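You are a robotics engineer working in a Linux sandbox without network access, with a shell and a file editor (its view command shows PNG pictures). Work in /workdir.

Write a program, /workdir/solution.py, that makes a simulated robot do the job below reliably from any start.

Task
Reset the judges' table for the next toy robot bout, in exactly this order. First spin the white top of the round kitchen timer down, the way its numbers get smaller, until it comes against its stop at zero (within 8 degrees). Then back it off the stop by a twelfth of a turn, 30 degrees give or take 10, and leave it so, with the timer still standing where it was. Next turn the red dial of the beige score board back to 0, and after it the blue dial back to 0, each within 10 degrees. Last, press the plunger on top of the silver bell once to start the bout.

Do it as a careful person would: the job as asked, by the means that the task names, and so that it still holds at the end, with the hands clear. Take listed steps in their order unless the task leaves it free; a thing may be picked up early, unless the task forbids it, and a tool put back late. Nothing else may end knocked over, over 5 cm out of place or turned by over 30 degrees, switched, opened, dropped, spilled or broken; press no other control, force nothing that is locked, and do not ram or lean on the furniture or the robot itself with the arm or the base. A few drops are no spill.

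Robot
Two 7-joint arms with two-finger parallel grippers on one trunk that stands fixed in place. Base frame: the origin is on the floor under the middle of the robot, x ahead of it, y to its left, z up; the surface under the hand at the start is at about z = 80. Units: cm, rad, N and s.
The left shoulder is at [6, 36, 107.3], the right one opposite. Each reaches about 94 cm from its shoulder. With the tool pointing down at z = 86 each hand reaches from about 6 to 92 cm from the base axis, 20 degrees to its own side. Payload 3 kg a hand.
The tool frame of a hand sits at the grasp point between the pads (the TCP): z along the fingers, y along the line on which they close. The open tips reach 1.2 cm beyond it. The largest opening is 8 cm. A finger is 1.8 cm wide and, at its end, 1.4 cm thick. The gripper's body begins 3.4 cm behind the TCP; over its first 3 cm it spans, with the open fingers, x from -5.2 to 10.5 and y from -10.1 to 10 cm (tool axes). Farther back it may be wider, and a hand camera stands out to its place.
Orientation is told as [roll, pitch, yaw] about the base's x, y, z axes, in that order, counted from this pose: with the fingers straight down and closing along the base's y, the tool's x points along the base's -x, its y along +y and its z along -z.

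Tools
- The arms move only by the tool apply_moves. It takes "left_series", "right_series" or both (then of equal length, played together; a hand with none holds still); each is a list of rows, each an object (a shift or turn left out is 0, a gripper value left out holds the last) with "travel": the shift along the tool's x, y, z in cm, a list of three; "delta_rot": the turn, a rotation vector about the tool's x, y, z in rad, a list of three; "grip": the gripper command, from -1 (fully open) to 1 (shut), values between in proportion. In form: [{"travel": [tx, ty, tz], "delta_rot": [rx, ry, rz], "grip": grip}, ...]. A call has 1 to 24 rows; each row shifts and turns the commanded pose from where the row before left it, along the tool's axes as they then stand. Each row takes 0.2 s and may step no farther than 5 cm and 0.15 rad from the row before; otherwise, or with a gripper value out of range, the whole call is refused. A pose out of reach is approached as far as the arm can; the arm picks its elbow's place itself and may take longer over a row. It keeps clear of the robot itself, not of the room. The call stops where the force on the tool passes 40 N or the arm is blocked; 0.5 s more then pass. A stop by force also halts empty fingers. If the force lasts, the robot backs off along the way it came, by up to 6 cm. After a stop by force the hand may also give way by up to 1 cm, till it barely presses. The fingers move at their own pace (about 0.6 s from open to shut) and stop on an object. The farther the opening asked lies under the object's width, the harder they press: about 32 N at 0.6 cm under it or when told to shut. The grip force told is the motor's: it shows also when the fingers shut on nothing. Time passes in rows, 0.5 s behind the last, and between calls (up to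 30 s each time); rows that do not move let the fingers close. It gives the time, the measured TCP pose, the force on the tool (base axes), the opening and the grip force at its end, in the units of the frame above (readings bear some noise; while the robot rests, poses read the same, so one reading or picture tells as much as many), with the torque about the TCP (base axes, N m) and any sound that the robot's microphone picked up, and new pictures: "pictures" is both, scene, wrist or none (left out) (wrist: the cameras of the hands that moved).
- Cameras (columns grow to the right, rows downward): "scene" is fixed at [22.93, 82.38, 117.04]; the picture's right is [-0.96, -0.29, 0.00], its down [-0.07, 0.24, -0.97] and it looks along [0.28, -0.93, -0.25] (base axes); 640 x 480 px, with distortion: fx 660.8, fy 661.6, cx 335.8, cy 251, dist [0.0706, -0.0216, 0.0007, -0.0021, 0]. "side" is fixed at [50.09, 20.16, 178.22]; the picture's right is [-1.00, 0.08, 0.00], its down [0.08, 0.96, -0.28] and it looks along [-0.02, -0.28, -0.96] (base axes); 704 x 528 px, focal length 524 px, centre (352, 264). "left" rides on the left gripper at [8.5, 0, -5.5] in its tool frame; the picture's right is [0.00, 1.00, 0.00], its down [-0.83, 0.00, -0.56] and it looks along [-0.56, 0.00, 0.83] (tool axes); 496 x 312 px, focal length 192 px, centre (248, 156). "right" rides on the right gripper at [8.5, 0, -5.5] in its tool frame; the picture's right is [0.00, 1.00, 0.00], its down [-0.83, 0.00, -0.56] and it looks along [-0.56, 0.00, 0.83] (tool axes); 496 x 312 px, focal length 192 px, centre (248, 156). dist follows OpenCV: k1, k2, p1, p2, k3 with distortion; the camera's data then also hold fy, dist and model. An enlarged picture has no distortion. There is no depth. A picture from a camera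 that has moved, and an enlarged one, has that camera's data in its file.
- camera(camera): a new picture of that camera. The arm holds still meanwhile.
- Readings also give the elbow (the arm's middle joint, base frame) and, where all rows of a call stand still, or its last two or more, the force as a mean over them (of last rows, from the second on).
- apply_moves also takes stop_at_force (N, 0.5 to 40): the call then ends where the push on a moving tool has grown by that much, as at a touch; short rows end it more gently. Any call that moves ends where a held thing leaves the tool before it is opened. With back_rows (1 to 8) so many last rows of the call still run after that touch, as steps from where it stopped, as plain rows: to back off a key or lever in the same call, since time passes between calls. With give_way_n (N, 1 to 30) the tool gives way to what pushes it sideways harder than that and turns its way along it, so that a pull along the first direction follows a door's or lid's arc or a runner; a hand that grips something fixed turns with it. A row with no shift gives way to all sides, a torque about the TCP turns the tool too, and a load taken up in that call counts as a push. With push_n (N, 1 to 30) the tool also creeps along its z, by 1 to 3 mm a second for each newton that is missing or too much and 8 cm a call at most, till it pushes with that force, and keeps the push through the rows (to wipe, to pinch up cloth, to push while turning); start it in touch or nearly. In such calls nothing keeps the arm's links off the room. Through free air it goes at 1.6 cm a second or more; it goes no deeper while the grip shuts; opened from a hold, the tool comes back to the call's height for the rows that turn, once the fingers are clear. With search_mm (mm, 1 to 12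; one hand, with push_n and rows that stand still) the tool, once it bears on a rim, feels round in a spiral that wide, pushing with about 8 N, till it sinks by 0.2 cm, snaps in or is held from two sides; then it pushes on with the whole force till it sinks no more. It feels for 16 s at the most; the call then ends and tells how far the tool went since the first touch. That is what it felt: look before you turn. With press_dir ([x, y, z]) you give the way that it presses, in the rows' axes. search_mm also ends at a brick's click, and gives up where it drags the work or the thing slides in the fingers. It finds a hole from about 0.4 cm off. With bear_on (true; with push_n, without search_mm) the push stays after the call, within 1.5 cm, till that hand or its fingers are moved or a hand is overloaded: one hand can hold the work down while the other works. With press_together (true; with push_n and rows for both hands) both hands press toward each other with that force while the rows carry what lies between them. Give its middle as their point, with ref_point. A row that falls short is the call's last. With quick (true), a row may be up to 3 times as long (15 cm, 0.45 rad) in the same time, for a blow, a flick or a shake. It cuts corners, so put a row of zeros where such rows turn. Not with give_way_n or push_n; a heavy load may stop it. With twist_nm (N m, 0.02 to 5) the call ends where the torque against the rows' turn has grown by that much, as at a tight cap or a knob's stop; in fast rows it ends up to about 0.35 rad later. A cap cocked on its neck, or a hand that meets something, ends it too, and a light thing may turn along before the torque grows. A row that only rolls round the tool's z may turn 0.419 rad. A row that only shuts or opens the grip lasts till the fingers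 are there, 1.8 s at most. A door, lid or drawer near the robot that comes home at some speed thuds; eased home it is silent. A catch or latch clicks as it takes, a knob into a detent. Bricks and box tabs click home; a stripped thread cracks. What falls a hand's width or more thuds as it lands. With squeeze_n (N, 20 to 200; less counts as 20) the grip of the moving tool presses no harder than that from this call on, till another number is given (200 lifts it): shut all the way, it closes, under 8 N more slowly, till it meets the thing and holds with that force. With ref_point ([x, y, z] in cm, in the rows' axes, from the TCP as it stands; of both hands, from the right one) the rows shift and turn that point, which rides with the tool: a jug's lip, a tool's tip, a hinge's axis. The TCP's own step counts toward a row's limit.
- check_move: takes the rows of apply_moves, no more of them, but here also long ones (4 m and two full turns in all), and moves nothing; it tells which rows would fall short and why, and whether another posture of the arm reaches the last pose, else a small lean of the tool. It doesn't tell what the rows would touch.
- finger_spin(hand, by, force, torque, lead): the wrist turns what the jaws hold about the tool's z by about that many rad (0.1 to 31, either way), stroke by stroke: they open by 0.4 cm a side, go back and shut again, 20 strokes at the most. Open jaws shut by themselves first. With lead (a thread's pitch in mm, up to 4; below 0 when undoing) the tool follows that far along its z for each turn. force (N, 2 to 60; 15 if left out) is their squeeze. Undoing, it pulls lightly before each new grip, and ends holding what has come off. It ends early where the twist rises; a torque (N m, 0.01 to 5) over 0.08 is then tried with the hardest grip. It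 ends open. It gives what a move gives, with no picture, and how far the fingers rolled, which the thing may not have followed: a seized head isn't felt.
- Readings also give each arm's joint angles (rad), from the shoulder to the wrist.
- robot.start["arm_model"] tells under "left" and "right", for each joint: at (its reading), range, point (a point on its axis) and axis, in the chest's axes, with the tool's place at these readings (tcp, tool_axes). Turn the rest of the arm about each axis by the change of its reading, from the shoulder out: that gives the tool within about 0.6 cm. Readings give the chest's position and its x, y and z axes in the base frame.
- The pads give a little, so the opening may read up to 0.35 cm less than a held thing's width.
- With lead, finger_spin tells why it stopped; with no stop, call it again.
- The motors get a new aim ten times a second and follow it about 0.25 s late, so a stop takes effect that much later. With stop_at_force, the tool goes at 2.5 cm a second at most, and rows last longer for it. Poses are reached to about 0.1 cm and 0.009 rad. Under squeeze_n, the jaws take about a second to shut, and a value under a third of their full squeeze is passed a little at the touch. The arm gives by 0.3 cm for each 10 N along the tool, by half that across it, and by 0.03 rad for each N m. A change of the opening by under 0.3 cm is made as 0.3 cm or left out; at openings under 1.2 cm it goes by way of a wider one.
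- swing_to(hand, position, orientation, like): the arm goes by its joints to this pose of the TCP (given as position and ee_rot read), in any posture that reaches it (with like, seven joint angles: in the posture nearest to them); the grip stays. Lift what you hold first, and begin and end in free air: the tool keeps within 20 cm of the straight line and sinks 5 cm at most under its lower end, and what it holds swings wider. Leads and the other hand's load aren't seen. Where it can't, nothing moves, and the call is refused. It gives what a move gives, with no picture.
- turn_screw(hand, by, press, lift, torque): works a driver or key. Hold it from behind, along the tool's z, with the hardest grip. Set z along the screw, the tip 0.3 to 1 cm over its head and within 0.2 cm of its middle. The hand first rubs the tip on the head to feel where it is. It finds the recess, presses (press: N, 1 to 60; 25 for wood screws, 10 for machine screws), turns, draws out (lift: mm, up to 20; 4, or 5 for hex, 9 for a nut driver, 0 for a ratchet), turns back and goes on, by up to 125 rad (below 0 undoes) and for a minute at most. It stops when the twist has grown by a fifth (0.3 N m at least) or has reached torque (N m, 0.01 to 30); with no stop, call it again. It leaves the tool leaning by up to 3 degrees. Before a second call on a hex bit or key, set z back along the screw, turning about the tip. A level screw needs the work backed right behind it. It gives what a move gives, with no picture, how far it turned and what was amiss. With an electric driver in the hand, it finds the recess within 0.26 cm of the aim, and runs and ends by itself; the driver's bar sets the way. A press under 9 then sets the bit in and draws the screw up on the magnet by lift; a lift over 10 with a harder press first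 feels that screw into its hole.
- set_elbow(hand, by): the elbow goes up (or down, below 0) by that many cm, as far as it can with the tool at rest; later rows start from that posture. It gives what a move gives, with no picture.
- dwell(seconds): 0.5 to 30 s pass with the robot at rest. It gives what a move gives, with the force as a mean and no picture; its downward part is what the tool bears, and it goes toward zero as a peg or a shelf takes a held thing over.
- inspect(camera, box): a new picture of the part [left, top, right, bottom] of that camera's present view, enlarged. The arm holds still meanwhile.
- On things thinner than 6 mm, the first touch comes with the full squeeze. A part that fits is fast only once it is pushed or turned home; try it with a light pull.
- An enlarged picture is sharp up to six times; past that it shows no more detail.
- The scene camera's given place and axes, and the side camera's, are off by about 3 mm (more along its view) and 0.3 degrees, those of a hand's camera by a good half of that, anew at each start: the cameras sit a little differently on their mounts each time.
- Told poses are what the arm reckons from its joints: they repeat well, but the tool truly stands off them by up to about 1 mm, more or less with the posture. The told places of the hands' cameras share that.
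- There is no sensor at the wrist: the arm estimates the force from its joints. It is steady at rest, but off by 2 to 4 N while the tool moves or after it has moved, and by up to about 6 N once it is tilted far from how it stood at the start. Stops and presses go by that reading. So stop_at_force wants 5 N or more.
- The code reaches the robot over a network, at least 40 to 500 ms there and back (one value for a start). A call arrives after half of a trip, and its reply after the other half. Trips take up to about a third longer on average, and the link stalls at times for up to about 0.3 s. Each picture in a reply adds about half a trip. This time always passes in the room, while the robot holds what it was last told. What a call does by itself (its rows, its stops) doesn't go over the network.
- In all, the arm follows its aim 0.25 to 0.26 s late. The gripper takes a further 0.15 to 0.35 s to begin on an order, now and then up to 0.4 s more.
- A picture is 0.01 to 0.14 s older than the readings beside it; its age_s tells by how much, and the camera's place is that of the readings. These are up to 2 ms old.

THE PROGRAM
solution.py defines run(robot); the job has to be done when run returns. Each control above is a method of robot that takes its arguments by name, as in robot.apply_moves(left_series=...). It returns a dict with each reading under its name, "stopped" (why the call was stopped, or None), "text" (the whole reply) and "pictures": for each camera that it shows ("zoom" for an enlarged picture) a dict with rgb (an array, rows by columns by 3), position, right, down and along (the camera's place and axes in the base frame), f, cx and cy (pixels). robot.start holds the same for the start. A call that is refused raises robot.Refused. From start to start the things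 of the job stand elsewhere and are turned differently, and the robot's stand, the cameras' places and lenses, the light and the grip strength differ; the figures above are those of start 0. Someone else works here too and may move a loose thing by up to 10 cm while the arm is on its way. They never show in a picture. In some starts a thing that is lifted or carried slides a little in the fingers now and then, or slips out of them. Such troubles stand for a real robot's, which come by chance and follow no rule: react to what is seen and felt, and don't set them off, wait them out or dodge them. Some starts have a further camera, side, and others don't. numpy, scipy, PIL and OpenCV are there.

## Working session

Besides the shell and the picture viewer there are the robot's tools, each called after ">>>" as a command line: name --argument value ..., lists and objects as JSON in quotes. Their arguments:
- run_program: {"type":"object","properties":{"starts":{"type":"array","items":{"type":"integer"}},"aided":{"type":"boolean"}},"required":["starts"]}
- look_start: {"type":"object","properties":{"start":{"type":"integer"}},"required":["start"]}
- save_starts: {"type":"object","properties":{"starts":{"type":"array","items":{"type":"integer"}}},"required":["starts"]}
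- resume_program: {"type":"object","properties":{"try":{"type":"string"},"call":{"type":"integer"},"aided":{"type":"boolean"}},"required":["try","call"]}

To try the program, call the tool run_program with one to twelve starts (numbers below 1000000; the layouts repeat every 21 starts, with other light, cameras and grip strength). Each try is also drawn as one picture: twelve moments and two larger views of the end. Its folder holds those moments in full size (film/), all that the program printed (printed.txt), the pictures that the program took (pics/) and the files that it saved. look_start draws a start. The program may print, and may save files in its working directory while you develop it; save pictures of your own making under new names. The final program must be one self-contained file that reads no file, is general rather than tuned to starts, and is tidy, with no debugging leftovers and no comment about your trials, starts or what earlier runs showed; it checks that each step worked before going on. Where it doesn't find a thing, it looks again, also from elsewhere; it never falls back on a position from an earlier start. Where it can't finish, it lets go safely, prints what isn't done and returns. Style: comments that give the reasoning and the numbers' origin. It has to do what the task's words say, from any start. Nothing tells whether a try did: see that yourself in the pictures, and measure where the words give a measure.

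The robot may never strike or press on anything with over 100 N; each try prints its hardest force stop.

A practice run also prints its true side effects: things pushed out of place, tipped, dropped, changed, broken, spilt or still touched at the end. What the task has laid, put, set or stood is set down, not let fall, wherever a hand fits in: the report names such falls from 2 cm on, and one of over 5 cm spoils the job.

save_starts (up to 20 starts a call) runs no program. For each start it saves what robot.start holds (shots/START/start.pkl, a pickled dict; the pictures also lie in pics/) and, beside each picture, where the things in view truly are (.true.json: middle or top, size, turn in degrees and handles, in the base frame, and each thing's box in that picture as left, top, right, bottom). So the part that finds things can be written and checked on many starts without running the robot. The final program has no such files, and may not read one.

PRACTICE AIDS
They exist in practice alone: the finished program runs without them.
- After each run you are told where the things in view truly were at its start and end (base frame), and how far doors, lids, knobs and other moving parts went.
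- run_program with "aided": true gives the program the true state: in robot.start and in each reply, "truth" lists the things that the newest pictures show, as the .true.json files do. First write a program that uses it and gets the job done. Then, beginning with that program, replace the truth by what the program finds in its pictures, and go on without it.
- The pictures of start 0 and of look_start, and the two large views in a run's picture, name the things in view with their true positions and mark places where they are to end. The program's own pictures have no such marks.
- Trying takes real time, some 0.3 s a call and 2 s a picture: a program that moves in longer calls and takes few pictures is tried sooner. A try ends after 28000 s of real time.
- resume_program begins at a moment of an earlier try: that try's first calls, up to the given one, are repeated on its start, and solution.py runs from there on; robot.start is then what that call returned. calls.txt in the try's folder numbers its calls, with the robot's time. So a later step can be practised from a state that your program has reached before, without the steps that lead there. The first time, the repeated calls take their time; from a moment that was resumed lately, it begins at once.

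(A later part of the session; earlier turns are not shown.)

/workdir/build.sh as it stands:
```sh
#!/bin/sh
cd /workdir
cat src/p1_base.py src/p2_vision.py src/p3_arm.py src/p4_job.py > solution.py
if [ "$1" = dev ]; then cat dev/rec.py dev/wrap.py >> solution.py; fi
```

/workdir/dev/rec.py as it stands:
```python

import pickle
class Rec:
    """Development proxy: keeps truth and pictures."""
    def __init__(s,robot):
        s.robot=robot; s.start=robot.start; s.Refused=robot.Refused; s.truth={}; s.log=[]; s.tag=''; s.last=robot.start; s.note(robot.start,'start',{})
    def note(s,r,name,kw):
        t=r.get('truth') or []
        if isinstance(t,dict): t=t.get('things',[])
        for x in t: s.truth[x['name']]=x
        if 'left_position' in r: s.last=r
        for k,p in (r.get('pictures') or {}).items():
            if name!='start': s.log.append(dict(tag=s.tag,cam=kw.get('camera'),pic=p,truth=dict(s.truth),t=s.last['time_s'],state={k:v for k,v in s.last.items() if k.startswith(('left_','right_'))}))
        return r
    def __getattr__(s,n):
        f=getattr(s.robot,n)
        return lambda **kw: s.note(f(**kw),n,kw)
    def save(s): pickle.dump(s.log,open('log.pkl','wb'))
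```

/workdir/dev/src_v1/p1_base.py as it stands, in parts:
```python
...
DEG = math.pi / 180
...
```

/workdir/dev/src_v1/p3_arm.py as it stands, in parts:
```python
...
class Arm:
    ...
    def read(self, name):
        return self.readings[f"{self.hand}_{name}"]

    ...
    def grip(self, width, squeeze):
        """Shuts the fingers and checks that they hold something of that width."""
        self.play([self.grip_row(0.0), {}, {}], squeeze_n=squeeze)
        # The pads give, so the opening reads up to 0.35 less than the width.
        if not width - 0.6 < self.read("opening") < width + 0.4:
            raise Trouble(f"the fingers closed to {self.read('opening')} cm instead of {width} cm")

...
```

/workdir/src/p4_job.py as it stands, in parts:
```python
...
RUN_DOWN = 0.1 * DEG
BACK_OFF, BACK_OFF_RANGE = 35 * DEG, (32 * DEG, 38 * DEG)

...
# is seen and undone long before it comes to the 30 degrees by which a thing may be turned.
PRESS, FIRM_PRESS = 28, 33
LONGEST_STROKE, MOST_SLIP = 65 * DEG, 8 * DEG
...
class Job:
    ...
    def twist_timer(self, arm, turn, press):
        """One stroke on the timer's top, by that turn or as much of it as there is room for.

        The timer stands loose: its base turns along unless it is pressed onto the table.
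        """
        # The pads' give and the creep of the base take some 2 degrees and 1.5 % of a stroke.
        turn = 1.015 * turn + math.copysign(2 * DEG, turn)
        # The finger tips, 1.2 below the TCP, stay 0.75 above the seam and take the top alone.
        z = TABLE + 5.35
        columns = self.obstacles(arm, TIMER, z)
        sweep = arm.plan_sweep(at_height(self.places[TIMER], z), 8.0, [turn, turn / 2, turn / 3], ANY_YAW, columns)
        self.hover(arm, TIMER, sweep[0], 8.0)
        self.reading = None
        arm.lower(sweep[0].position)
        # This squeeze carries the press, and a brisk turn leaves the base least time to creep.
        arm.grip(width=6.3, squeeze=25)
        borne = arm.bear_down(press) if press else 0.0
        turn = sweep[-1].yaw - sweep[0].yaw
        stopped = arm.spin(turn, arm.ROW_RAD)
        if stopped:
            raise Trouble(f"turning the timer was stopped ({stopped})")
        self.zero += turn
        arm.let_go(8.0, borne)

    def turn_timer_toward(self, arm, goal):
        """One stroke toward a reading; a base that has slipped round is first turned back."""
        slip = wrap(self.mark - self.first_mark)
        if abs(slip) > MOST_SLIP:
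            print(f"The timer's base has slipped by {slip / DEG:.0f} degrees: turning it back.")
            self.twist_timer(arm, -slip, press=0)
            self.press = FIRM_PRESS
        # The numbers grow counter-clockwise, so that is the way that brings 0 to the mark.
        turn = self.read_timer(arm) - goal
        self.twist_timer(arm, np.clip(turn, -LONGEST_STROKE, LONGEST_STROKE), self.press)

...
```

>>> run_program --starts '[3162,9468,6315,1]' --aided true

```text
start 3162: the program ran to its end; ended at 210 s after 142 calls; force stops 0; side effects: none; picture: runs/032_start3162/film.png
truly, at the start (base frame, cm): dial middle [42.4, 20.1, 84.8], turned to 119.3 degrees (shut 0.0, open 355.0); red score dial middle [71.0, -5.7, 81.7], turned to 80.0 degrees (shut 0.0, open 200.0); blue score dial middle [71.7, -14.7, 81.7], turned to 40.0 degrees (shut 0.0, open 200.0); bell plunger middle [51.8, -4.5, 86.1], slid to -0.0 (shut 0.0, open 0.6); trophy cup middle [75.9, 7.7, 85.3], turned -95.0 degrees; bout bell middle [51.8, -4.5, 82.6], turned -85.0 degrees; kitchen timer middle [42.4, 20.1, 81.7], turned -90.0 degrees; blue armour brick middle [65.6, 39.4, 84.2], turned 15.0 degrees; white flipper toy robot rear wheels middle [66.0, 39.5, 81.1], turned to -0.0 degrees (shut 0.0, open 360.0); white flipper toy robot middle [69.6, 40.4, 81.9], turned 15.0 degrees; grey scoop of the white robot middle [71.2, 40.9, 82.4], turned to -0.0 degrees (shut 0.0, open 70.0); white flipper toy robot front wheels middle [70.2, 40.6, 81.1], turned to -0.0 degrees (shut 0.0, open 360.0)
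truly, at the end (base frame, cm): dial middle [42.8, 19.8, 84.8], turned to 28.7 degrees (shut 0.0, open 355.0); red score dial middle [70.7, -5.6, 81.7], turned to 0.5 degrees (shut 0.0, open 200.0); blue score dial middle [71.5, -14.6, 81.7], turned to -0.0 degrees (shut 0.0, open 200.0); bell plunger middle [51.8, -4.5, 86.1], slid to -0.0 (shut 0.0, open 0.6); blue armour brick middle [65.6, 39.4, 84.2], turned 15.0 degrees; white flipper toy robot rear wheels middle [66.0, 39.5, 81.1], turned to -0.0 degrees (shut 0.0, open 360.0); white flipper toy robot middle [69.6, 40.4, 81.9], turned 15.0 degrees; grey scoop of the white robot middle [71.2, 40.9, 82.4], turned to -0.0 degrees (shut 0.0, open 70.0); white flipper toy robot front wheels middle [70.2, 40.6, 81.1], turned to -0.0 degrees (shut 0.0, open 360.0); kitchen timer middle [42.8, 19.8, 81.7], turned -89.0 degrees
truly, parts that move: dial turns from 0 (shut) to 355 (open) degrees: 119.3 at the start, -0 to 119.3 on the way, 28.7 at the end; red score dial turns from 0 (shut) to 200 (open) degrees: 80 at the start, 0.4 to 80 on the way, 0.5 at the end; blue score dial turns from 0 (shut) to 200 (open) degrees: 40 at the start, -0 to 40 on the way, -0 at the end; bell plunger slides from 0 (shut) to 6 (open) mm: -0 at the start, -0 to 6 on the way, -0 at the end; white flipper toy robot rear wheels turns from 0 (shut) to 360 (open) degrees: -0 at the start, -0 to -0 on the way, -0 at the end; grey scoop of the white robot turns from 0 (shut) to 70 (open) degrees: -0 at the start, -0 to -0 on the way, -0 at the end; white flipper toy robot front wheels turns from 0 (shut) to 360 (open) degrees: -0 at the start, -0 to -0 on the way, -0 at the end
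    scale side -68.8 -68.2 mark None zero None t 39.0 pic 17
    scale side 21.2 21.6 mark None zero 64.0 t 41.7 pic 19
    scale side 111.2 110.8 mark None zero 65.5 t 45.2 pic 21
    scale side 79.0 79.0 mark None zero 65.4 t 47.1 pic 23
    scale side -158.8 -159.1 mark -179.6 zero None t 51.4 pic 25
    scale side 165.4 165.2 mark -179.8 zero None t 53.5 pic 27
The timer shows 114.8 degrees. [t=53.5 dial=113.9 yaw=-90.0]
    bear_down 26 z85.41 grip 26.5 open 6.1
    spin 68 pitch -0.00 None F[-4.0, 1.3, 25.7] M-0.13 z85.31 None
    scale side 150.9 150.8 mark -173.7 zero 135.5 t 72.4 pic 30
The timer shows 50.8 degrees. [t=72.4 dial=50.3 yaw=-84.0]
    bear_down 25 z85.3 grip 27.3 open 6.12
    spin 56 pitch -0.01 None F[-4.5, 3.6, 26.9] M0.02 z85.24 None
    scale side -151.4 -151.9 mark -158.9 zero -167.1 t 89.6 pic 33
The timer shows 8.2 degrees. [t=89.6 dial=8.0 yaw=-69.0]
The timer's base has slipped by 21 degrees: turning it back. [t=89.6 dial=8.0 yaw=-69.0]
    spin -23 pitch 0.00 None F[0.0, -0.2, 0.3] M-0.03 z85.36 None
    scale side -172.9 -172.9 mark 179.1 zero 171.0 t 101.3 pic 36
    scale side 164.1 164.2 mark 178.5 zero 170.1 t 103.0 pic 38
The timer shows 8.4 degrees. [t=103.0 dial=8.0 yaw=-92.0]
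    bear_down 33 z85.32 grip 27.3 open 6.07
    spin 13 pitch -0.01 None F[-2.7, 4.0, 27.9] M-0.07 z85.19 None
    scale side -159.8 -159.5 mark -178.0 zero -177.9 t 119.3 pic 41
The timer shows 0.0 degrees. [t=119.3 dial=0.0 yaw=-88.0]
    bear_down 32 z85.3 grip 27.1 open 6.14
    spin -38 pitch -0.01 None F[-6.3, 2.9, 31.8] M0.1 z85.27 None
    scale side 162.1 161.7 mark -178.8 zero 145.0 t 135.7 pic 44
The timer shows 36.2 degrees. [t=135.7 dial=36.1 yaw=-89.0]
The red dial is 79.4 degrees from 0. [t=150.1 dial=34.6 yaw=-89.0]
    spin 79 pitch 0.00 None F[0.4, -0.7, 1.1] M0.04 z82.7 click, click
The red dial is 0.2 degrees from 0. [t=167.5 dial=32.9 yaw=-89.0]
The blue dial is 40.4 degrees from 0. [t=178.5 dial=31.8 yaw=-89.0]
    spin 40 pitch 0.00 None F[-5.1, -2.1, 0.8] M-0.18 z82.8 click
The blue dial is -0.1 degrees from 0. [t=195.6 dial=30.1 yaw=-89.0]
    bell None 87.07 [-0.4, -1.1, 4.1] 'click'
The bell is rung. [t=206.6 dial=29.0 yaw=-89.0]
The table is reset; by now the timer is at about 29 degrees. [t=209.8 dial=28.7 yaw=-89.0]

start 9468: the program ran to its end; ended at 224 s after 135 calls; force stops 0; side effects: none; picture: runs/032_start9468/film.png
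truly, at the start (base frame, cm): dial middle [50.4, 26.9, 84.8], turned to 119.3 degrees (shut 0.0, open 355.0); red score dial middle [70.0, -8.4, 81.7], turned to 80.0 degrees (shut 0.0, open 200.0); blue score dial middle [70.4, -17.4, 81.7], turned to 40.0 degrees (shut 0.0, open 200.0); bell plunger middle [50.9, -6.4, 86.1], slid to -0.0 (shut 0.0, open 0.6); kitchen timer middle [50.4, 26.9, 81.7], turned -28.0 degrees; blue armour brick middle [66.4, 36.8, 84.2], turned 13.0 degrees; bout bell middle [50.9, -6.4, 82.6], turned -87.0 degrees; white flipper toy robot rear wheels middle [66.8, 36.9, 81.1], turned to -0.0 degrees (shut 0.0, open 360.0); trophy cup middle [60.6, 4.0, 85.3], turned -97.0 degrees; white flipper toy robot middle [70.4, 37.7, 81.9], turned 13.0 degrees; grey scoop of the white robot middle [72.1, 38.1, 82.4], turned to -0.0 degrees (shut 0.0, open 70.0)
truly, at the end (base frame, cm): dial middle [50.7, 27.1, 84.8], turned to 25.6 degrees (shut 0.0, open 355.0); red score dial middle [69.8, -8.3, 81.7], turned to -0.0 degrees (shut 0.0, open 200.0); blue score dial middle [70.2, -17.4, 81.7], turned to 0.1 degrees (shut 0.0, open 200.0); bell plunger middle [50.9, -6.4, 86.1], slid to -0.0 (shut 0.0, open 0.6); blue armour brick middle [66.4, 36.8, 84.2], turned 13.0 degrees; kitchen timer middle [50.7, 27.1, 81.7], turned -23.0 degrees; white flipper toy robot rear wheels middle [66.8, 36.9, 81.1], turned to -0.0 degrees (shut 0.0, open 360.0); white flipper toy robot middle [70.4, 37.7, 81.9], turned 13.0 degrees; grey scoop of the white robot middle [72.1, 38.1, 82.4], turned to -0.0 degrees (shut 0.0, open 70.0)
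truly, parts that move: dial turns from 0 (shut) to 355 (open) degrees: 119.3 at the start, -0 to 119.3 on the way, 25.6 at the end; red score dial turns from 0 (shut) to 200 (open) degrees: 80 at the start, -0 to 80 on the way, -0 at the end; blue score dial turns from 0 (shut) to 200 (open) degrees: 40 at the start, 0 to 40 on the way, 0.1 at the end; bell plunger slides from 0 (shut) to 6 (open) mm: -0 at the start, -0 to 6 on the way, -0 at the end; white flipper toy robot rear wheels turns from 0 (shut) to 360 (open) degrees: -0 at the start, -0 to -0 on the way, -0 at the end; grey scoop of the white robot turns from 0 (shut) to 70 (open) degrees: -0 at the start, -0 to -0 on the way, -0 at the end; white flipper toy robot front wheels turns from 0 (shut) to 360 (open) degrees: -0 at the start, -0 to -0 on the way, -0 at the end; kitchen scale tare button slides from 0 (shut) to 2 (open) mm: -0 at the start, -0 to -0 on the way, -0 at the end
    scale side -56.4 -56.1 mark None zero None t 43.1 pic 19
    scale side 33.6 33.4 mark None zero None t 46.5 pic 21
    scale side 123.6 122.9 mark None zero 127.5 t 50.5 pic 23
    scale side 142.5 142.3 mark None zero 127.8 t 52.8 pic 25
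    scale side -146.4 -146.8 mark -117.3 zero None t 56.4 pic 27
    scale side -102.3 -102.6 mark -118.6 zero None t 59.3 pic 29
The timer shows 113.6 degrees. [t=59.3 dial=113.3 yaw=-28.0]
    bear_down 23 z85.26 grip 24.6 open 6.14
    spin 68 pitch -0.01 None F[-1.6, -3.0, 19.6] M-0.16 z85.17 None
    scale side -146.7 -146.9 mark -116.9 zero -162.8 t 85.2 pic 33
The timer shows 45.9 degrees. [t=85.2 dial=45.4 yaw=-27.0]
    bear_down 23 z85.24 grip 25.4 open 6.11
    spin 51 pitch -0.01 None F[-3.5, 0.2, 16.7] M-0.06 z85.1 None
    scale side -94.7 -94.4 mark -113.4 zero -113.5 t 108.8 pic 37
The timer shows 0.1 degrees. [t=108.8 dial=0.0 yaw=-23.0]
    bear_down 27 z85.28 grip 25.0 open 6.1
    spin -37 pitch -0.00 None F[-3.0, -3.0, 21.5] M0.11 z85.06 None
    scale side -133.5 -133.8 mark -113.3 zero -148.1 t 136.1 pic 41
The timer shows 34.8 degrees. [t=136.1 dial=34.3 yaw=-23.0]
The red dial is 79.4 degrees from 0. [t=147.2 dial=33.3 yaw=-23.0]
    spin 40 pitch 0.15 None F[-1.1, -0.9, 0.6] M-0.02 z82.95 click
The red dial is 40.3 degrees from 0. [t=162.6 dial=31.7 yaw=-23.0]
    spin 40 pitch 0.01 None F[-1.8, -0.3, 1.6] M-0.24 z82.74 click
The red dial is -0.1 degrees from 0. [t=180.5 dial=29.9 yaw=-23.0]
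The blue dial is 40.1 degrees from 0. [t=187.7 dial=29.2 yaw=-23.0]
    spin 40 pitch 0.00 None F[0.9, 1.8, -0.5] M0.01 z82.78 click
The blue dial is -0.2 degrees from 0. [t=205.5 dial=27.4 yaw=-23.0]
    bell None 87.0 [1.3, 2.2, 2.3] 'click'
The bell is rung. [t=220.5 dial=26.0 yaw=-23.0]
The table is reset; by now the timer is at about 26 degrees. [t=223.8 dial=25.6 yaw=-23.0]

start 6315: the program ran to its end; ended at 197 s after 124 calls; force stops 0; side effects: none; picture: runs/032_start6315/film.png
truly, at the start (base frame, cm): dial middle [41.4, 28.6, 84.8], turned to 119.3 degrees (shut 0.0, open 355.0); red score dial middle [62.9, -11.5, 81.7], turned to 80.0 degrees (shut 0.0, open 200.0); blue score dial middle [62.6, -20.5, 81.7], turned to 40.0 degrees (shut 0.0, open 200.0); bell plunger middle [43.9, -8.2, 86.1], slid to -0.0 (shut 0.0, open 0.6); bout bell middle [43.9, -8.2, 82.6], turned -91.0 degrees; trophy cup middle [55.3, 1.6, 85.3], turned -101.0 degrees; blue armour brick middle [62.3, 33.9, 84.2], turned 9.0 degrees; kitchen timer middle [41.4, 28.6, 81.7], turned -118.0 degrees; white flipper toy robot rear wheels middle [62.7, 34.0, 81.1], turned to -0.0 degrees (shut 0.0, open 360.0); white flipper toy robot middle [66.3, 34.5, 81.9], turned 9.0 degrees; grey scoop of the white robot middle [68.0, 34.8, 82.4], turned to -0.0 degrees (shut 0.0, open 70.0); index card middle [77.3, -15.9, 80.0], turned -88.0 degrees; white flipper toy robot front wheels middle [67.0, 34.6, 81.1], turned to -0.0 degrees (shut 0.0, open 360.0); sponge middle [80.3, 37.1, 81.6]; marker pen middle [85.5, -5.5, 80.9], turned -9.0 degrees; ink pad middle [91.7, -19.2, 80.8], turned -91.0 degrees
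truly, at the end (base frame, cm): dial middle [41.3, 28.7, 84.8], turned to 25.1 degrees (shut 0.0, open 355.0); red score dial middle [62.6, -11.3, 81.7], turned to 0.1 degrees (shut 0.0, open 200.0); blue score dial middle [62.4, -20.4, 81.7], turned to -0.0 degrees (shut 0.0, open 200.0); bell plunger middle [43.9, -8.2, 86.1], slid to -0.0 (shut 0.0, open 0.6); blue armour brick middle [62.3, 33.9, 84.2], turned 9.0 degrees; kitchen timer middle [41.3, 28.7, 81.7], turned -113.0 degrees; white flipper toy robot rear wheels middle [62.7, 34.0, 81.1], turned to -0.0 degrees (shut 0.0, open 360.0); white flipper toy robot middle [66.3, 34.5, 81.9], turned 9.0 degrees; grey scoop of the white robot middle [68.0, 34.8, 82.4], turned to -0.0 degrees (shut 0.0, open 70.0); white flipper toy robot front wheels middle [67.0, 34.6, 81.1], turned to -0.0 degrees (shut 0.0, open 360.0); blue armour brick middle [65.7, 71.1, 84.2], turned 24.0 degrees; green flipper toy robot rear wheels middle [66.1, 71.3, 81.1], turned to -0.0 degrees (shut 0.0, open 360.0); green flipper toy robot middle [69.5, 72.8, 81.9], turned 24.0 degrees; sponge middle [80.3, 37.1, 81.6]
truly, parts that move: dial turns from 0 (shut) to 355 (open) degrees: 119.3 at the start, -0 to 119.3 on the way, 25.1 at the end; red score dial turns from 0 (shut) to 200 (open) degrees: 80 at the start, 0.1 to 80.1 on the way, 0.1 at the end; blue score dial turns from 0 (shut) to 200 (open) degrees: 40 at the start, -0 to 40 on the way, -0 at the end; bell plunger slides from 0 (shut) to 6 (open) mm: -0 at the start, -0 to 6 on the way, -0 at the end; white flipper toy robot rear wheels turns from 0 (shut) to 360 (open) degrees: -0 at the start, -0 to -0 on the way, -0 at the end; grey scoop of the white robot turns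 from 0 (shut) to 70 (open) degrees: -0 at the start, -0 to -0 on the way, -0 at the end; white flipper toy robot front wheels turns from 0 (shut) to 360 (open) degrees: -0 at the start, -0 to -0 on the way, -0 at the end; green flipper toy robot rear wheels turns from 0 (shut) to 360 (open) degrees: -0 at the start, -0 to -0 on the way, -0 at the end
    scale side -57.2 -58.0 mark None zero None t 38.3 pic 18
    scale side 32.8 31.8 mark None zero 36.6 t 41.3 pic 20
    scale side 122.8 122.2 mark 152.2 zero None t 46.6 pic 22
    scale side 167.2 167.0 mark 152.5 zero None t 48.9 pic 24
    scale side 51.6 50.0 mark None zero 38.3 t 53.4 pic 26
The timer shows 114.2 degrees. [t=53.4 dial=113.9 yaw=-118.0]
    bear_down 29 z85.21 grip 24.2 open 6.12
    spin 68 pitch 0.01 None F[-5.6, 1.8, 23.1] M-0.12 z85.06 None
    scale side 123.7 123.0 mark 152.0 zero 108.3 t 73.6 pic 29
The timer shows 43.7 degrees. [t=73.6 dial=43.7 yaw=-117.0]
    bear_down 26 z85.25 grip 22.9 open 6.16
    spin 48 pitch -0.01 None F[-2.6, 0.1, 18.3] M-0.16 z84.98 None
    scale side 174.2 173.3 mark 157.9 zero 157.5 t 93.2 pic 32
The timer shows 0.4 degrees. [t=93.2 dial=0.0 yaw=-113.0]
    bear_down 27 z85.26 grip 22.8 open 6.12
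    spin -37 pitch -0.00 None F[-6.1, -2.6, 20.4] M0.09 z85.02 None
    scale side 137.9 137.1 mark 156.9 zero 123.6 t 111.5 pic 35
The timer shows 33.3 degrees. [t=111.5 dial=33.6 yaw=-113.0]
The red dial is 79.5 degrees from 0. [t=121.5 dial=32.6 yaw=-113.0]
    spin 40 pitch 0.14 None F[1.0, -3.8, 0.8] M0.01 z82.85 click
The red dial is 39.9 degrees from 0. [t=137.9 dial=31.0 yaw=-113.0]
    spin 40 pitch -0.01 None F[2.9, -1.5, 1.3] M-0.1 z82.82 click
The red dial is -0.2 degrees from 0. [t=155.4 dial=29.2 yaw=-113.0]
The blue dial is 40.1 degrees from 0. [t=162.2 dial=28.6 yaw=-113.0]
    spin 40 pitch 0.00 None F[0.7, -2.9, 0.6] M-0.12 z82.77 click
The blue dial is -0.2 degrees from 0. [t=179.6 dial=26.8 yaw=-113.0]
    bell None 87.08 [-1.4, -1.8, 4.2] 'click'
The bell is rung. [t=194.0 dial=25.4 yaw=-113.0]
The table is reset; by now the timer is at about 25 degrees. [t=197.2 dial=25.1 yaw=-113.0]

start 1: the program ran to its end; ended at 304 s after 160 calls; force stops 1, the hardest at 40 N; side effects: none; picture: runs/032_start1/film.png
truly, at the start (base frame, cm): dial middle [49.5, 8.9, 84.8], turned to 119.3 degrees (shut 0.0, open 355.0); red score dial middle [65.5, -8.2, 81.7], turned to 80.0 degrees (shut 0.0, open 200.0); blue score dial middle [65.9, -17.1, 81.7], turned to 40.0 degrees (shut 0.0, open 200.0); bell plunger middle [46.4, -6.4, 86.1], slid to -0.0 (shut 0.0, open 0.6); kitchen timer middle [49.5, 8.9, 81.7], turned 19.0 degrees; trophy cup middle [74.9, 5.2, 85.3], turned -97.0 degrees; blue armour brick middle [61.6, 37.0, 84.2], turned 13.0 degrees; bout bell middle [46.4, -6.4, 82.6], turned -87.0 degrees; white flipper toy robot rear wheels middle [61.9, 37.1, 81.1], turned to -0.0 degrees (shut 0.0, open 360.0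); white flipper toy robot middle [65.5, 38.0, 81.9], turned 13.0 degrees; grey scoop of the white robot middle [67.2, 38.4, 82.4], turned to -0.0 degrees (shut 0.0, open 70.0); white flipper toy robot front wheels middle [66.2, 38.1, 81.1], turned to -0.0 degrees (shut 0.0, open 360.0)
truly, at the end (base frame, cm): dial middle [49.6, 8.9, 84.8], turned to 25.8 degrees (shut 0.0, open 355.0); red score dial middle [65.3, -8.0, 81.7], turned to 0.1 degrees (shut 0.0, open 200.0); blue score dial middle [65.8, -17.1, 81.7], turned to 0.0 degrees (shut 0.0, open 200.0); bell plunger middle [46.4, -6.4, 86.1], slid to -0.0 (shut 0.0, open 0.6); blue armour brick middle [61.6, 37.0, 84.2], turned 13.0 degrees; white flipper toy robot rear wheels middle [61.9, 37.1, 81.1], turned to -0.0 degrees (shut 0.0, open 360.0); white flipper toy robot middle [65.5, 38.0, 81.9], turned 13.0 degrees; grey scoop of the white robot middle [67.2, 38.4, 82.4], turned to -0.0 degrees (shut 0.0, open 70.0); white flipper toy robot front wheels middle [66.2, 38.1, 81.1], turned to -0.0 degrees (shut 0.0, open 360.0); sponge middle [79.3, 41.5, 81.6]
truly, parts that move: dial turns from 0 (shut) to 355 (open) degrees: 119.3 at the start, -0 to 119.3 on the way, 25.8 at the end; red score dial turns from 0 (shut) to 200 (open) degrees: 80 at the start, 0.1 to 80 on the way, 0.1 at the end; blue score dial turns from 0 (shut) to 200 (open) degrees: 40 at the start, 0 to 40 on the way, 0 at the end; bell plunger slides from 0 (shut) to 6 (open) mm: -0 at the start, -0 to 6 on the way, -0 at the end; white flipper toy robot rear wheels turns from 0 (shut) to 360 (open) degrees: -0 at the start, -0 to -0 on the way, -0 at the end; grey scoop of the white robot turns from 0 (shut) to 70 (open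) degrees: -0 at the start, -0 to -0 on the way, -0 at the end; white flipper toy robot front wheels turns from 0 (shut) to 360 (open) degrees: -0 at the start, -0 to -0 on the way, -0 at the end
.7 dial=113.2 yaw=19.0]
    bear_down 25 z85.26 grip 23.5 open 6.09
    spin 68 pitch -0.00 None F[-3.1, 4.5, 21.7] M-0.03 z85.03 None
    scale side -98.7 -99.1 mark -68.1 zero -112.9 t 91.2 pic 29
The timer shows 44.8 degrees. [t=91.2 dial=44.3 yaw=21.0]
    bear_down 23 z85.23 grip 23.0 open 6.12
    spin 50 pitch -0.00 None F[-0.1, 0.5, 13.8] M0.06 z84.97 None
    scale side -45.9 -45.7 mark -60.2 zero -60.4 t 126.5 pic 33
The timer shows 0.2 degrees. [t=126.5 dial=0.0 yaw=30.0]
The timer's base has slipped by 10 degrees: turning it back. [t=126.5 dial=0.0 yaw=30.0]
    spin -12 pitch 0.00 None F[-0.8, -0.4, -0.4] M0.13 z85.34 None
    scale side -54.8 -54.0 mark -71.0 zero -72.0 t 155.4 pic 37
The timer shows 1.0 degrees. [t=155.4 dial=0.9 yaw=19.0]
    bear_down 23 z84.77 grip 23.3 open 6.09
    spin -37 pitch 0.00 None F[-2.3, 0.5, 18.5] M0.21 z84.76 None
    scale side -91.0 -90.2 mark -71.2 zero -109.5 t 188.1 pic 41
The timer shows 38.3 degrees. [t=188.1 dial=38.1 yaw=18.0]
    bear_down 30 z85.24 grip 22.7 open 6.09
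    STOP left stopped in row 1 (left hand): the force on the tool passed its limit at 40 N (the readings are from after the stop); the commanded pose is now the measured one at [49.61  8.94 85.07] [-0.5, -1.9, -1.0] [0.12, -0.07, 0.14] [1.866, 0.995, -1.318, 2.25, 1.222, 1.04, 0.881] 1 {}
    spin 5 pitch -0.00 stopped in row 1 (left hand): the force on the tool passed its limit at 40 N (the readings are from after the stop); the commanded pose is now the measured one F[-0.5, -1.9, -1.0] M0.14 z85.07 None
Looking again: turning the timer was stopped (stopped in row 1 (left hand): the force on the tool passed its limit at 40 N (the readings are from after the stop); the commanded pose is now the measured one). [t=211.2 dial=35.3 yaw=18.0]
    scale side -92.0 -91.4 mark -71.9 zero -106.1 t 222.6 pic 45
The timer shows 34.2 degrees. [t=222.6 dial=34.0 yaw=18.0]
The red dial is 79.7 degrees from 0. [t=243.8 dial=31.9 yaw=18.0]
    spin 80 pitch 0.00 None F[-0.8, -4.3, 0.1] M0.06 z82.75 click, click
The red dial is -0.0 degrees from 0. [t=261.7 dial=30.1 yaw=18.0]
The blue dial is 40.2 degrees from 0. [t=272.1 dial=29.0 yaw=18.0]
    spin 40 pitch 0.00 None F[0.0, 0.8, -0.4] M0.17 z82.71 click
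The blue dial is -0.2 degrees from 0. [t=289.7 dial=27.3 yaw=18.0]
    bell None 87.1 [1.0, -0.8, 3.1] 'click'
The bell is rung. [t=301.2 dial=26.1 yaw=18.0]
The table is reset; by now the timer is at about 26 degrees. [t=304.3 dial=25.8 yaw=18.0]
```

```bash
cd /workdir && python - <<'EOF'
p='src/p4_job.py'; s=open(p).read()
s=s.replace('''        # This squeeze carries the press, and a brisk turn leaves the base least time to creep.
        arm.grip(width=6.3, squeeze=25)
''','''        # This squeeze just carries the press, and still lets the timer settle flat on the table.
        arm.grip(width=6.3, squeeze=0.9 * self.press)
''')
s=s.replace('''            self.twist_timer(arm, -slip, press=0)
            self.press = FIRM_PRESS
''','''            self.twist_timer(arm, -slip, press=0)
        if abs(slip) > 2 * MOST_SLIP:
            self.press = FIRM_PRESS
''')
s=s.replace("(32 * DEG, 38 * DEG)","(32 * DEG, 39 * DEG)")
s=s.replace("PRESS, FIRM_PRESS = 28, 33","PRESS, FIRM_PRESS = 28, 32")
open(p,'w').write(s)
EOF
./build.sh dev; sed -n 1,32p src/p4_job.py
```

```text
# ---------------------------------------------------------------------------------------------
# The job
# ---------------------------------------------------------------------------------------------

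# Places that the search looks down on, one after another, till it has found everything. Each
# picture covers about 50 by 90 cm; they overlap, since the fingers hide two corners of each.
SURVEY = [(58, -10), (46, 24), (64, 12), (70, -18), (42, 42), (42, -20), (44, 4), (66, 34)]

# What stands tall enough to be in the hand's way, as (radius, height) of nested cylinders: the
# timer; the bell's foot, dome and plunger; the trophy's cup and the circle round its handles.
SHAPES = {TIMER: [(3.2, 6.1)], BELL: [(4.2, 4.2), (2.6, 5.2), (0.8, 6.4)], TROPHY: [(3.2, 10.5), (5.2, 9.7)]}

# The timer runs down by itself, by 0.1 degrees a second. Left near the upper end of the 20 to 40
# degrees that are asked, it is near their middle when the rest of the job, a good minute, is done.
RUN_DOWN = 0.1 * DEG
BACK_OFF, BACK_OFF_RANGE = 35 * DEG, (32 * DEG, 39 * DEG)

# The timer's base holds still under a press (N) of 20 or so, more if its top is stiff. The firm one
# is as much as stays clear of the 40 N at which the arm stops. Strokes are short, so that slipping
# is seen and undone long before it comes to the 30 degrees by which a thing may be turned.
PRESS, FIRM_PRESS = 28, 32
LONGEST_STROKE, MOST_SLIP = 65 * DEG, 8 * DEG

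# For a grip on something round, no yaw of the hand costs more than another.
ANY_YAW = [(0.0, yaw * DEG) for yaw in range(0, 360, 10)]


class Lost(Trouble):
    """A thing is not where it was last seen."""

    def __init__(self, thing):
```

>>> run_program --starts '[3162,1]' --aided true

```text
start 3162: the program ran to its end; ended at 178 s after 115 calls; force stops 0; side effects: none; picture: runs/033_start3162/film.png
truly, at the start (base frame, cm): dial middle [42.4, 20.1, 84.8], turned to 119.3 degrees (shut 0.0, open 355.0); red score dial middle [71.0, -5.7, 81.7], turned to 80.0 degrees (shut 0.0, open 200.0); blue score dial middle [71.7, -14.7, 81.7], turned to 40.0 degrees (shut 0.0, open 200.0); bell plunger middle [51.8, -4.5, 86.1], slid to -0.0 (shut 0.0, open 0.6); trophy cup middle [75.9, 7.7, 85.3], turned -95.0 degrees; bout bell middle [51.8, -4.5, 82.6], turned -85.0 degrees; kitchen timer middle [42.4, 20.1, 81.7], turned -90.0 degrees; blue armour brick middle [65.6, 39.4, 84.2], turned 15.0 degrees; white flipper toy robot rear wheels middle [66.0, 39.5, 81.1], turned to -0.0 degrees (shut 0.0, open 360.0); white flipper toy robot middle [69.6, 40.4, 81.9], turned 15.0 degrees; grey scoop of the white robot middle [71.2, 40.9, 82.4], turned to -0.0 degrees (shut 0.0, open 70.0); white flipper toy robot front wheels middle [70.2, 40.6, 81.1], turned to -0.0 degrees (shut 0.0, open 360.0)
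truly, at the end (base frame, cm): dial middle [42.8, 20.1, 84.8], turned to 27.6 degrees (shut 0.0, open 355.0); red score dial middle [70.7, -5.6, 81.7], turned to 0.5 degrees (shut 0.0, open 200.0); blue score dial middle [71.5, -14.6, 81.7], turned to -0.0 degrees (shut 0.0, open 200.0); bell plunger middle [51.8, -4.5, 86.1], slid to -0.0 (shut 0.0, open 0.6); blue armour brick middle [65.6, 39.4, 84.2], turned 15.0 degrees; white flipper toy robot rear wheels middle [66.0, 39.5, 81.1], turned to -0.0 degrees (shut 0.0, open 360.0); white flipper toy robot middle [69.6, 40.4, 81.9], turned 15.0 degrees; grey scoop of the white robot middle [71.2, 40.9, 82.4], turned to -0.0 degrees (shut 0.0, open 70.0); white flipper toy robot front wheels middle [70.2, 40.6, 81.1], turned to -0.0 degrees (shut 0.0, open 360.0); kitchen timer middle [42.8, 20.1, 81.7], turned -84.0 degrees
truly, parts that move: dial turns from 0 (shut) to 355 (open) degrees: 119.3 at the start, 0 to 119.3 on the way, 27.6 at the end; red score dial turns from 0 (shut) to 200 (open) degrees: 80 at the start, 0.5 to 80 on the way, 0.5 at the end; blue score dial turns from 0 (shut) to 200 (open) degrees: 40 at the start, -0 to 40 on the way, -0 at the end; bell plunger slides from 0 (shut) to 6 (open) mm: -0 at the start, -0 to 5.4 on the way, -0 at the end; white flipper toy robot rear wheels turns from 0 (shut) to 360 (open) degrees: -0 at the start, -0 to -0 on the way, -0 at the end; grey scoop of the white robot turns from 0 (shut) to 70 (open) degrees: -0 at the start, -0 to -0 on the way, -0 at the end; white flipper toy robot front wheels turns from 0 (shut) to 360 (open) degrees: -0 at the start, -0 to -0 on the way, -0 at the end
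    scale side -68.8 -69.2 mark None zero None t 36.5 pic 15
    scale side 21.2 21.0 mark None zero 63.7 t 39.2 pic 17
    scale side 111.2 111.3 mark None zero 65.0 t 42.7 pic 19
    scale side 78.7 78.5 mark None zero 65.1 t 44.8 pic 21
    scale side -158.8 -159.1 mark 179.8 zero None t 49.1 pic 23
    scale side 164.8 164.7 mark -179.8 zero None t 51.2 pic 25
The timer shows 115.1 degrees. [t=51.2 dial=114.1 yaw=-90.0]
    bear_down 25 z85.36 grip 27.3 open 6.12
    spin 68 pitch -0.00 None F[-5.8, 3.9, 25.1] M-0.08 z85.32 None
    scale side 150.6 151.1 mark -178.9 zero 134.3 t 69.9 pic 28
The timer shows 46.8 degrees. [t=69.9 dial=46.6 yaw=-89.0]
    bear_down 24 z85.21 grip 27.0 open 6.14
    spin 52 pitch -0.01 None F[-0.5, 2.9, 20.6] M0.04 z85.14 None
    scale side -156.7 -157.0 mark -173.1 zero -172.9 t 86.8 pic 31
The timer shows 0.0 degrees. [t=86.8 dial=0.0 yaw=-83.0]
    bear_down 27 z85.35 grip 27.2 open 6.1
    spin -38 pitch -0.00 None F[-6.7, 5.1, 28.0] M0.07 z85.34 None
    scale side 167.0 167.1 mark -174.0 zero 150.8 t 103.2 pic 34
The timer shows 35.2 degrees. [t=103.2 dial=35.1 yaw=-84.0]
The red dial is 79.3 degrees from 0. [t=117.9 dial=33.6 yaw=-84.0]
    spin 79 pitch -0.01 None F[0.2, -0.7, -0.1] M-0.04 z82.74 click, click
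The red dial is 0.2 degrees from 0. [t=136.7 dial=31.7 yaw=-84.0]
The blue dial is 40.2 degrees from 0. [t=147.7 dial=30.6 yaw=-84.0]
    spin 40 pitch 0.00 None F[-1.1, 0.4, 0.1] M-0.07 z82.7 click
The blue dial is -0.3 degrees from 0. [t=164.1 dial=29.0 yaw=-84.0]
    bell None 87.12 [-0.6, -1.3, 4.1] 'click'
The bell is rung. [t=175.1 dial=27.9 yaw=-84.0]
The table is reset; by now the timer is at about 28 degrees. [t=178.1 dial=27.6 yaw=-84.0]

start 1: the program ran to its end; ended at 271 s after 143 calls; force stops 0; side effects: none; picture: runs/033_start1/film.png
truly, at the start (base frame, cm): dial middle [49.5, 8.9, 84.8], turned to 119.3 degrees (shut 0.0, open 355.0); red score dial middle [65.5, -8.2, 81.7], turned to 80.0 degrees (shut 0.0, open 200.0); blue score dial middle [65.9, -17.1, 81.7], turned to 40.0 degrees (shut 0.0, open 200.0); bell plunger middle [46.4, -6.4, 86.1], slid to -0.0 (shut 0.0, open 0.6); kitchen timer middle [49.5, 8.9, 81.7], turned 19.0 degrees; trophy cup middle [74.9, 5.2, 85.3], turned -97.0 degrees; blue armour brick middle [61.6, 37.0, 84.2], turned 13.0 degrees; bout bell middle [46.4, -6.4, 82.6], turned -87.0 degrees; white flipper toy robot rear wheels middle [61.9, 37.1, 81.1], turned to -0.0 degrees (shut 0.0, open 360.0); white flipper toy robot middle [65.5, 38.0, 81.9], turned 13.0 degrees; grey scoop of the white robot middle [67.2, 38.4, 82.4], turned to -0.0 degrees (shut 0.0, open 70.0); white flipper toy robot front wheels middle [66.2, 38.1, 81.1], turned to -0.0 degrees (shut 0.0, open 360.0)
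truly, at the end (base frame, cm): dial middle [49.7, 8.8, 84.8], turned to 28.1 degrees (shut 0.0, open 355.0); red score dial middle [65.3, -8.0, 81.7], turned to 0.3 degrees (shut 0.0, open 200.0); blue score dial middle [65.8, -17.1, 81.7], turned to 0.0 degrees (shut 0.0, open 200.0); bell plunger middle [46.4, -6.4, 86.1], slid to -0.0 (shut 0.0, open 0.6); blue armour brick middle [61.6, 37.0, 84.2], turned 13.0 degrees; white flipper toy robot rear wheels middle [61.9, 37.1, 81.1], turned to -0.0 degrees (shut 0.0, open 360.0); white flipper toy robot middle [65.5, 38.0, 81.9], turned 13.0 degrees; grey scoop of the white robot middle [67.2, 38.4, 82.4], turned to -0.0 degrees (shut 0.0, open 70.0); white flipper toy robot front wheels middle [66.2, 38.1, 81.1], turned to -0.0 degrees (shut 0.0, open 360.0); sponge middle [79.3, 41.5, 81.6]
truly, parts that move: dial turns from 0 (shut) to 355 (open) degrees: 119.3 at the start, -0 to 119.3 on the way, 28.1 at the end; red score dial turns from 0 (shut) to 200 (open) degrees: 80 at the start, 0.3 to 80 on the way, 0.3 at the end; blue score dial turns from 0 (shut) to 200 (open) degrees: 40 at the start, -0 to 40 on the way, 0 at the end; bell plunger slides from 0 (shut) to 6 (open) mm: -0 at the start, -0 to 6 on the way, -0 at the end; white flipper toy robot rear wheels turns from 0 (shut) to 360 (open) degrees: -0 at the start, -0 to -0 on the way, -0 at the end; grey scoop of the white robot turns from 0 (shut) to 70 (open) degrees: -0 at the start, -0 to -0 on the way, -0 at the end; white flipper toy robot front wheels turns from 0 (shut) to 360 (open) degrees: -0 at the start, -0 to -0 on the way, -0 at the end
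    scale side -76.8 -76.7 mark -70.7 zero None t 41.1 pic 15
    scale side 13.2 13.4 mark None zero None t 44.7 pic 17
    scale side 103.2 103.0 mark None zero None t 48.4 pic 19
    scale side -55.7 -55.1 mark -70.6 zero None t 53.1 pic 21
    scale side -166.8 -166.4 mark None zero 176.5 t 60.7 pic 23
    scale side 161.5 161.8 mark None zero 176.2 t 62.7 pic 25
The timer shows 113.2 degrees. [t=62.7 dial=113.0 yaw=19.0]
    bear_down 24 z85.24 grip 23.7 open 6.09
    spin 68 pitch -0.01 None F[-4.6, 4.0, 20.3] M-0.03 z85.11 None
    scale side -98.3 -98.5 mark -68.4 zero -112.7 t 93.2 pic 29
The timer shows 44.3 degrees. [t=93.2 dial=44.1 yaw=21.0]
    bear_down 25 z85.24 grip 22.7 open 6.12
    spin 49 pitch -0.01 None F[-2.3, 0.1, 16.6] M0.05 z84.96 None
    scale side -46.3 -46.5 mark -61.0 zero -61.0 t 128.5 pic 33
The timer shows 0.0 degrees. [t=128.5 dial=0.0 yaw=29.0]
The timer's base has slipped by 10 degrees: turning it back. [t=128.5 dial=0.0 yaw=29.0]
    spin -12 pitch -0.01 None F[-0.7, -1.4, -0.7] M0.15 z85.27 None
    scale side -55.3 -54.6 mark -72.1 zero -72.5 t 157.2 pic 37
The timer shows 0.4 degrees. [t=157.2 dial=0.1 yaw=17.0]
    bear_down 27 z85.24 grip 23.1 open 6.09
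    spin -37 pitch -0.00 None F[-3.7, 1.7, 24.8] M0.15 z85.21 None
    scale side -92.1 -91.9 mark -72.8 zero -109.2 t 190.4 pic 41
The timer shows 36.3 degrees. [t=190.4 dial=36.2 yaw=17.0]
The red dial is 79.7 degrees from 0. [t=211.4 dial=34.1 yaw=17.0]
    spin 80 pitch 0.00 None F[-0.9, -3.1, -0.5] M0.09 z82.71 click, click
The red dial is 0.1 degrees from 0. [t=229.1 dial=32.3 yaw=17.0]
The blue dial is 40.3 degrees from 0. [t=239.5 dial=31.3 yaw=17.0]
    spin 40 pitch 0.00 None F[0.7, 0.3, -1.0] M0.01 z82.72 click
The blue dial is -0.1 degrees from 0. [t=256.6 dial=29.6 yaw=17.0]
    bell None 87.09 [-0.8, -0.7, 3.2] 'click'
The bell is rung. [t=268.2 dial=28.5 yaw=17.0]
The table is reset; by now the timer is at about 28 degrees. [t=271.3 dial=28.1 yaw=17.0]
```

```bash
cd /workdir && ./build.sh dev && printf '\nPRESS = 17\n' >> solution.py && sed -n '/def twist_timer/,/-- the score board/p' src/p4_job.py
```

```text
    def twist_timer(self, arm, turn, press):
        """One stroke on the timer's top, by that turn or as much of it as there is room for.

        The timer stands loose: its base turns along unless it is pressed onto the table.
        """
        # The pads' give and the creep of the base take some 2 degrees and 1.5 % of a stroke.
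        turn = 1.015 * turn + math.copysign(2 * DEG, turn)
        # The finger tips, 1.2 below the TCP, stay 0.75 above the seam and take the top alone.
        z = TABLE + 5.35
        columns = self.obstacles(arm, TIMER, z)
        sweep = arm.plan_sweep(at_height(self.places[TIMER], z), 8.0, [turn, turn / 2, turn / 3], ANY_YAW, columns)
        self.hover(arm, TIMER, sweep[0], 8.0)
        self.reading = None
        arm.lower(sweep[0].position)
        # This squeeze just carries the press, and still lets the timer settle flat on the table.
        arm.grip(width=6.3, squeeze=0.9 * self.press)
        borne = arm.bear_down(press) if press else 0.0
        turn = sweep[-1].yaw - sweep[0].yaw
        stopped = arm.spin(turn, arm.ROW_RAD)
        if stopped:
            raise Trouble(f"turning the timer was stopped ({stopped})")
        self.zero += turn
        arm.let_go(8.0, borne)

    def turn_timer_toward(self, arm, goal):
        """One stroke toward a reading; a base that has slipped round is first turned back."""
        slip = wrap(self.mark - self.first_mark)
        if abs(slip) > MOST_SLIP:
            print(f"The timer's base has slipped by {slip / DEG:.0f} degrees: turning it back.")
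            self.twist_timer(arm, -slip, press=0)
        if abs(slip) > 2 * MOST_SLIP:
            self.press = FIRM_PRESS
        # The numbers grow counter-clockwise, so that is the way that brings 0 to the mark.
        turn = self.read_timer(arm) - goal
        self.twist_timer(arm, np.clip(turn, -LONGEST_STROKE, LONGEST_STROKE), self.press)

    def turn_timer_down(self):
        arm = self.arm_at(self.places[TIMER])
        for _ in range(12):
            # The scale is read to about 1 degree, so this is well within the 8 that are asked.
            if self.read_timer(arm) < 4 * DEG:
                return
            # Aiming past 0 brings it surely against the stop, where the base merely follows.
            self.turn_timer_toward(arm, -2 * DEG)
        raise Trouble("the timer does not come to its stop")

    def back_timer_off(self):
        arm = self.arm_at(self.places[TIMER])
        for _ in range(6):
            reading = self.read_timer(arm)
            if BACK_OFF_RANGE[0] < reading < BACK_OFF_RANGE[1]:
                self.timer_left = reading, arm.readings["time_s"]
                return
            self.turn_timer_toward(arm, BACK_OFF)
        raise Trouble("the timer cannot be set to a twelfth of a turn")

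    # -- the score board --
```

>>> run_program --starts '[3162]' --aided true

```text
start 3162: the program ran to its end; ended at 197 s after 124 calls; force stops 0; side effects: none; picture: runs/034_start3162/film.png
truly, at the start (base frame, cm): dial middle [42.4, 20.1, 84.8], turned to 119.3 degrees (shut 0.0, open 355.0); red score dial middle [71.0, -5.7, 81.7], turned to 80.0 degrees (shut 0.0, open 200.0); blue score dial middle [71.7, -14.7, 81.7], turned to 40.0 degrees (shut 0.0, open 200.0); bell plunger middle [51.8, -4.5, 86.1], slid to -0.0 (shut 0.0, open 0.6); trophy cup middle [75.9, 7.7, 85.3], turned -95.0 degrees; bout bell middle [51.8, -4.5, 82.6], turned -85.0 degrees; kitchen timer middle [42.4, 20.1, 81.7], turned -90.0 degrees; blue armour brick middle [65.6, 39.4, 84.2], turned 15.0 degrees; white flipper toy robot rear wheels middle [66.0, 39.5, 81.1], turned to -0.0 degrees (shut 0.0, open 360.0); white flipper toy robot middle [69.6, 40.4, 81.9], turned 15.0 degrees; grey scoop of the white robot middle [71.2, 40.9, 82.4], turned to -0.0 degrees (shut 0.0, open 70.0); white flipper toy robot front wheels middle [70.2, 40.6, 81.1], turned to -0.0 degrees (shut 0.0, open 360.0)
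truly, at the end (base frame, cm): dial middle [42.7, 20.1, 84.8], turned to 24.4 degrees (shut 0.0, open 355.0); red score dial middle [70.7, -5.6, 81.7], turned to 0.4 degrees (shut 0.0, open 200.0); blue score dial middle [71.5, -14.6, 81.7], turned to -0.0 degrees (shut 0.0, open 200.0); bell plunger middle [51.8, -4.5, 86.1], slid to -0.0 (shut 0.0, open 0.6); blue armour brick middle [65.6, 39.4, 84.2], turned 15.0 degrees; white flipper toy robot rear wheels middle [66.0, 39.5, 81.1], turned to -0.0 degrees (shut 0.0, open 360.0); white flipper toy robot middle [69.6, 40.4, 81.9], turned 15.0 degrees; grey scoop of the white robot middle [71.2, 40.9, 82.4], turned to -0.0 degrees (shut 0.0, open 70.0); white flipper toy robot front wheels middle [70.2, 40.6, 81.1], turned to -0.0 degrees (shut 0.0, open 360.0); kitchen timer middle [42.7, 20.1, 81.7], turned -91.0 degrees
truly, parts that move: dial turns from 0 (shut) to 355 (open) degrees: 119.3 at the start, -0 to 119.3 on the way, 24.4 at the end; red score dial turns from 0 (shut) to 200 (open) degrees: 80 at the start, 0.4 to 80 on the way, 0.4 at the end; blue score dial turns from 0 (shut) to 200 (open) degrees: 40 at the start, -0 to 40 on the way, -0 at the end; bell plunger slides from 0 (shut) to 6 (open) mm: -0 at the start, -0 to 6 on the way, -0 at the end; white flipper toy robot rear wheels turns from 0 (shut) to 360 (open) degrees: -0 at the start, -0 to -0 on the way, -0 at the end; grey scoop of the white robot turns from 0 (shut) to 70 (open) degrees: -0 at the start, -0 to -0 on the way, -0 at the end; white flipper toy robot front wheels turns from 0 (shut) to 360 (open) degrees: -0 at the start, -0 to -0 on the way, -0 at the end
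    scale side -68.8 -68.8 mark None zero None t 36.7 pic 15
    scale side 21.2 21.3 mark None zero 63.4 t 39.4 pic 17
    scale side 111.2 111.3 mark None zero 64.9 t 42.9 pic 19
    scale side 78.4 78.3 mark None zero 65.1 t 45.0 pic 21
    scale side -158.8 -158.9 mark -179.3 zero None t 49.4 pic 23
    scale side 165.7 165.2 mark -179.8 zero None t 51.5 pic 25
The timer shows 115.2 degrees. [t=51.5 dial=114.1 yaw=-90.0]
    bear_down 15 z85.32 grip 15.9 open 6.14
    spin 68 pitch 0.00 None F[1.8, -0.2, 8.4] M0.06 z85.26 None
    scale side 150.5 150.2 mark -170.2 zero 135.1 t 71.4 pic 28
The timer shows 54.7 degrees. [t=71.4 dial=53.8 yaw=-81.0]
The timer's base has slipped by 10 degrees: turning it back. [t=71.4 dial=53.8 yaw=-81.0]
    spin -12 pitch -0.00 None F[1.1, 1.3, 0.5] M0.06 z85.39 None
    scale side 140.9 141.0 mark 178.0 zero 125.0 t 84.2 pic 31
The timer shows 53.0 degrees. [t=84.2 dial=52.7 yaw=-92.0]
    bear_down 15 z85.35 grip 16.6 open 6.14
    spin 58 pitch -0.01 None F[-2.5, 3.2, 15.2] M-0.18 z85.28 None
    scale side -159.7 -160.2 mark -176.1 zero -176.0 t 102.3 pic 34
The timer shows 0.0 degrees. [t=102.3 dial=0.0 yaw=-86.0]
    bear_down 16 z85.39 grip 15.9 open 6.14
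    spin -38 pitch -0.00 None F[-2.5, 3.7, 15.5] M0.17 z85.33 None
    scale side 163.9 164.3 mark 179.3 zero 147.2 t 120.5 pic 37
The timer shows 32.1 degrees. [t=120.5 dial=32.0 yaw=-91.0]
The red dial is 79.3 degrees from 0. [t=136.4 dial=30.4 yaw=-91.0]
    spin 79 pitch 0.01 None F[-3.9, -0.6, 0.7] M-0.03 z82.79 click, click
The red dial is 0.1 degrees from 0. [t=154.7 dial=28.6 yaw=-91.0]
The blue dial is 40.4 degrees from 0. [t=166.0 dial=27.5 yaw=-91.0]
    spin 40 pitch 0.00 None F[-3.7, -1.2, 1.0] M0.01 z82.78 click
The blue dial is 0.0 degrees from 0. [t=182.6 dial=25.8 yaw=-91.0]
    bell None 87.07 [-0.7, -2.4, 4.4] 'click'
The bell is rung. [t=193.7 dial=24.7 yaw=-91.0]
The table is reset; by now the timer is at about 24 degrees. [t=196.7 dial=24.4 yaw=-91.0]
```

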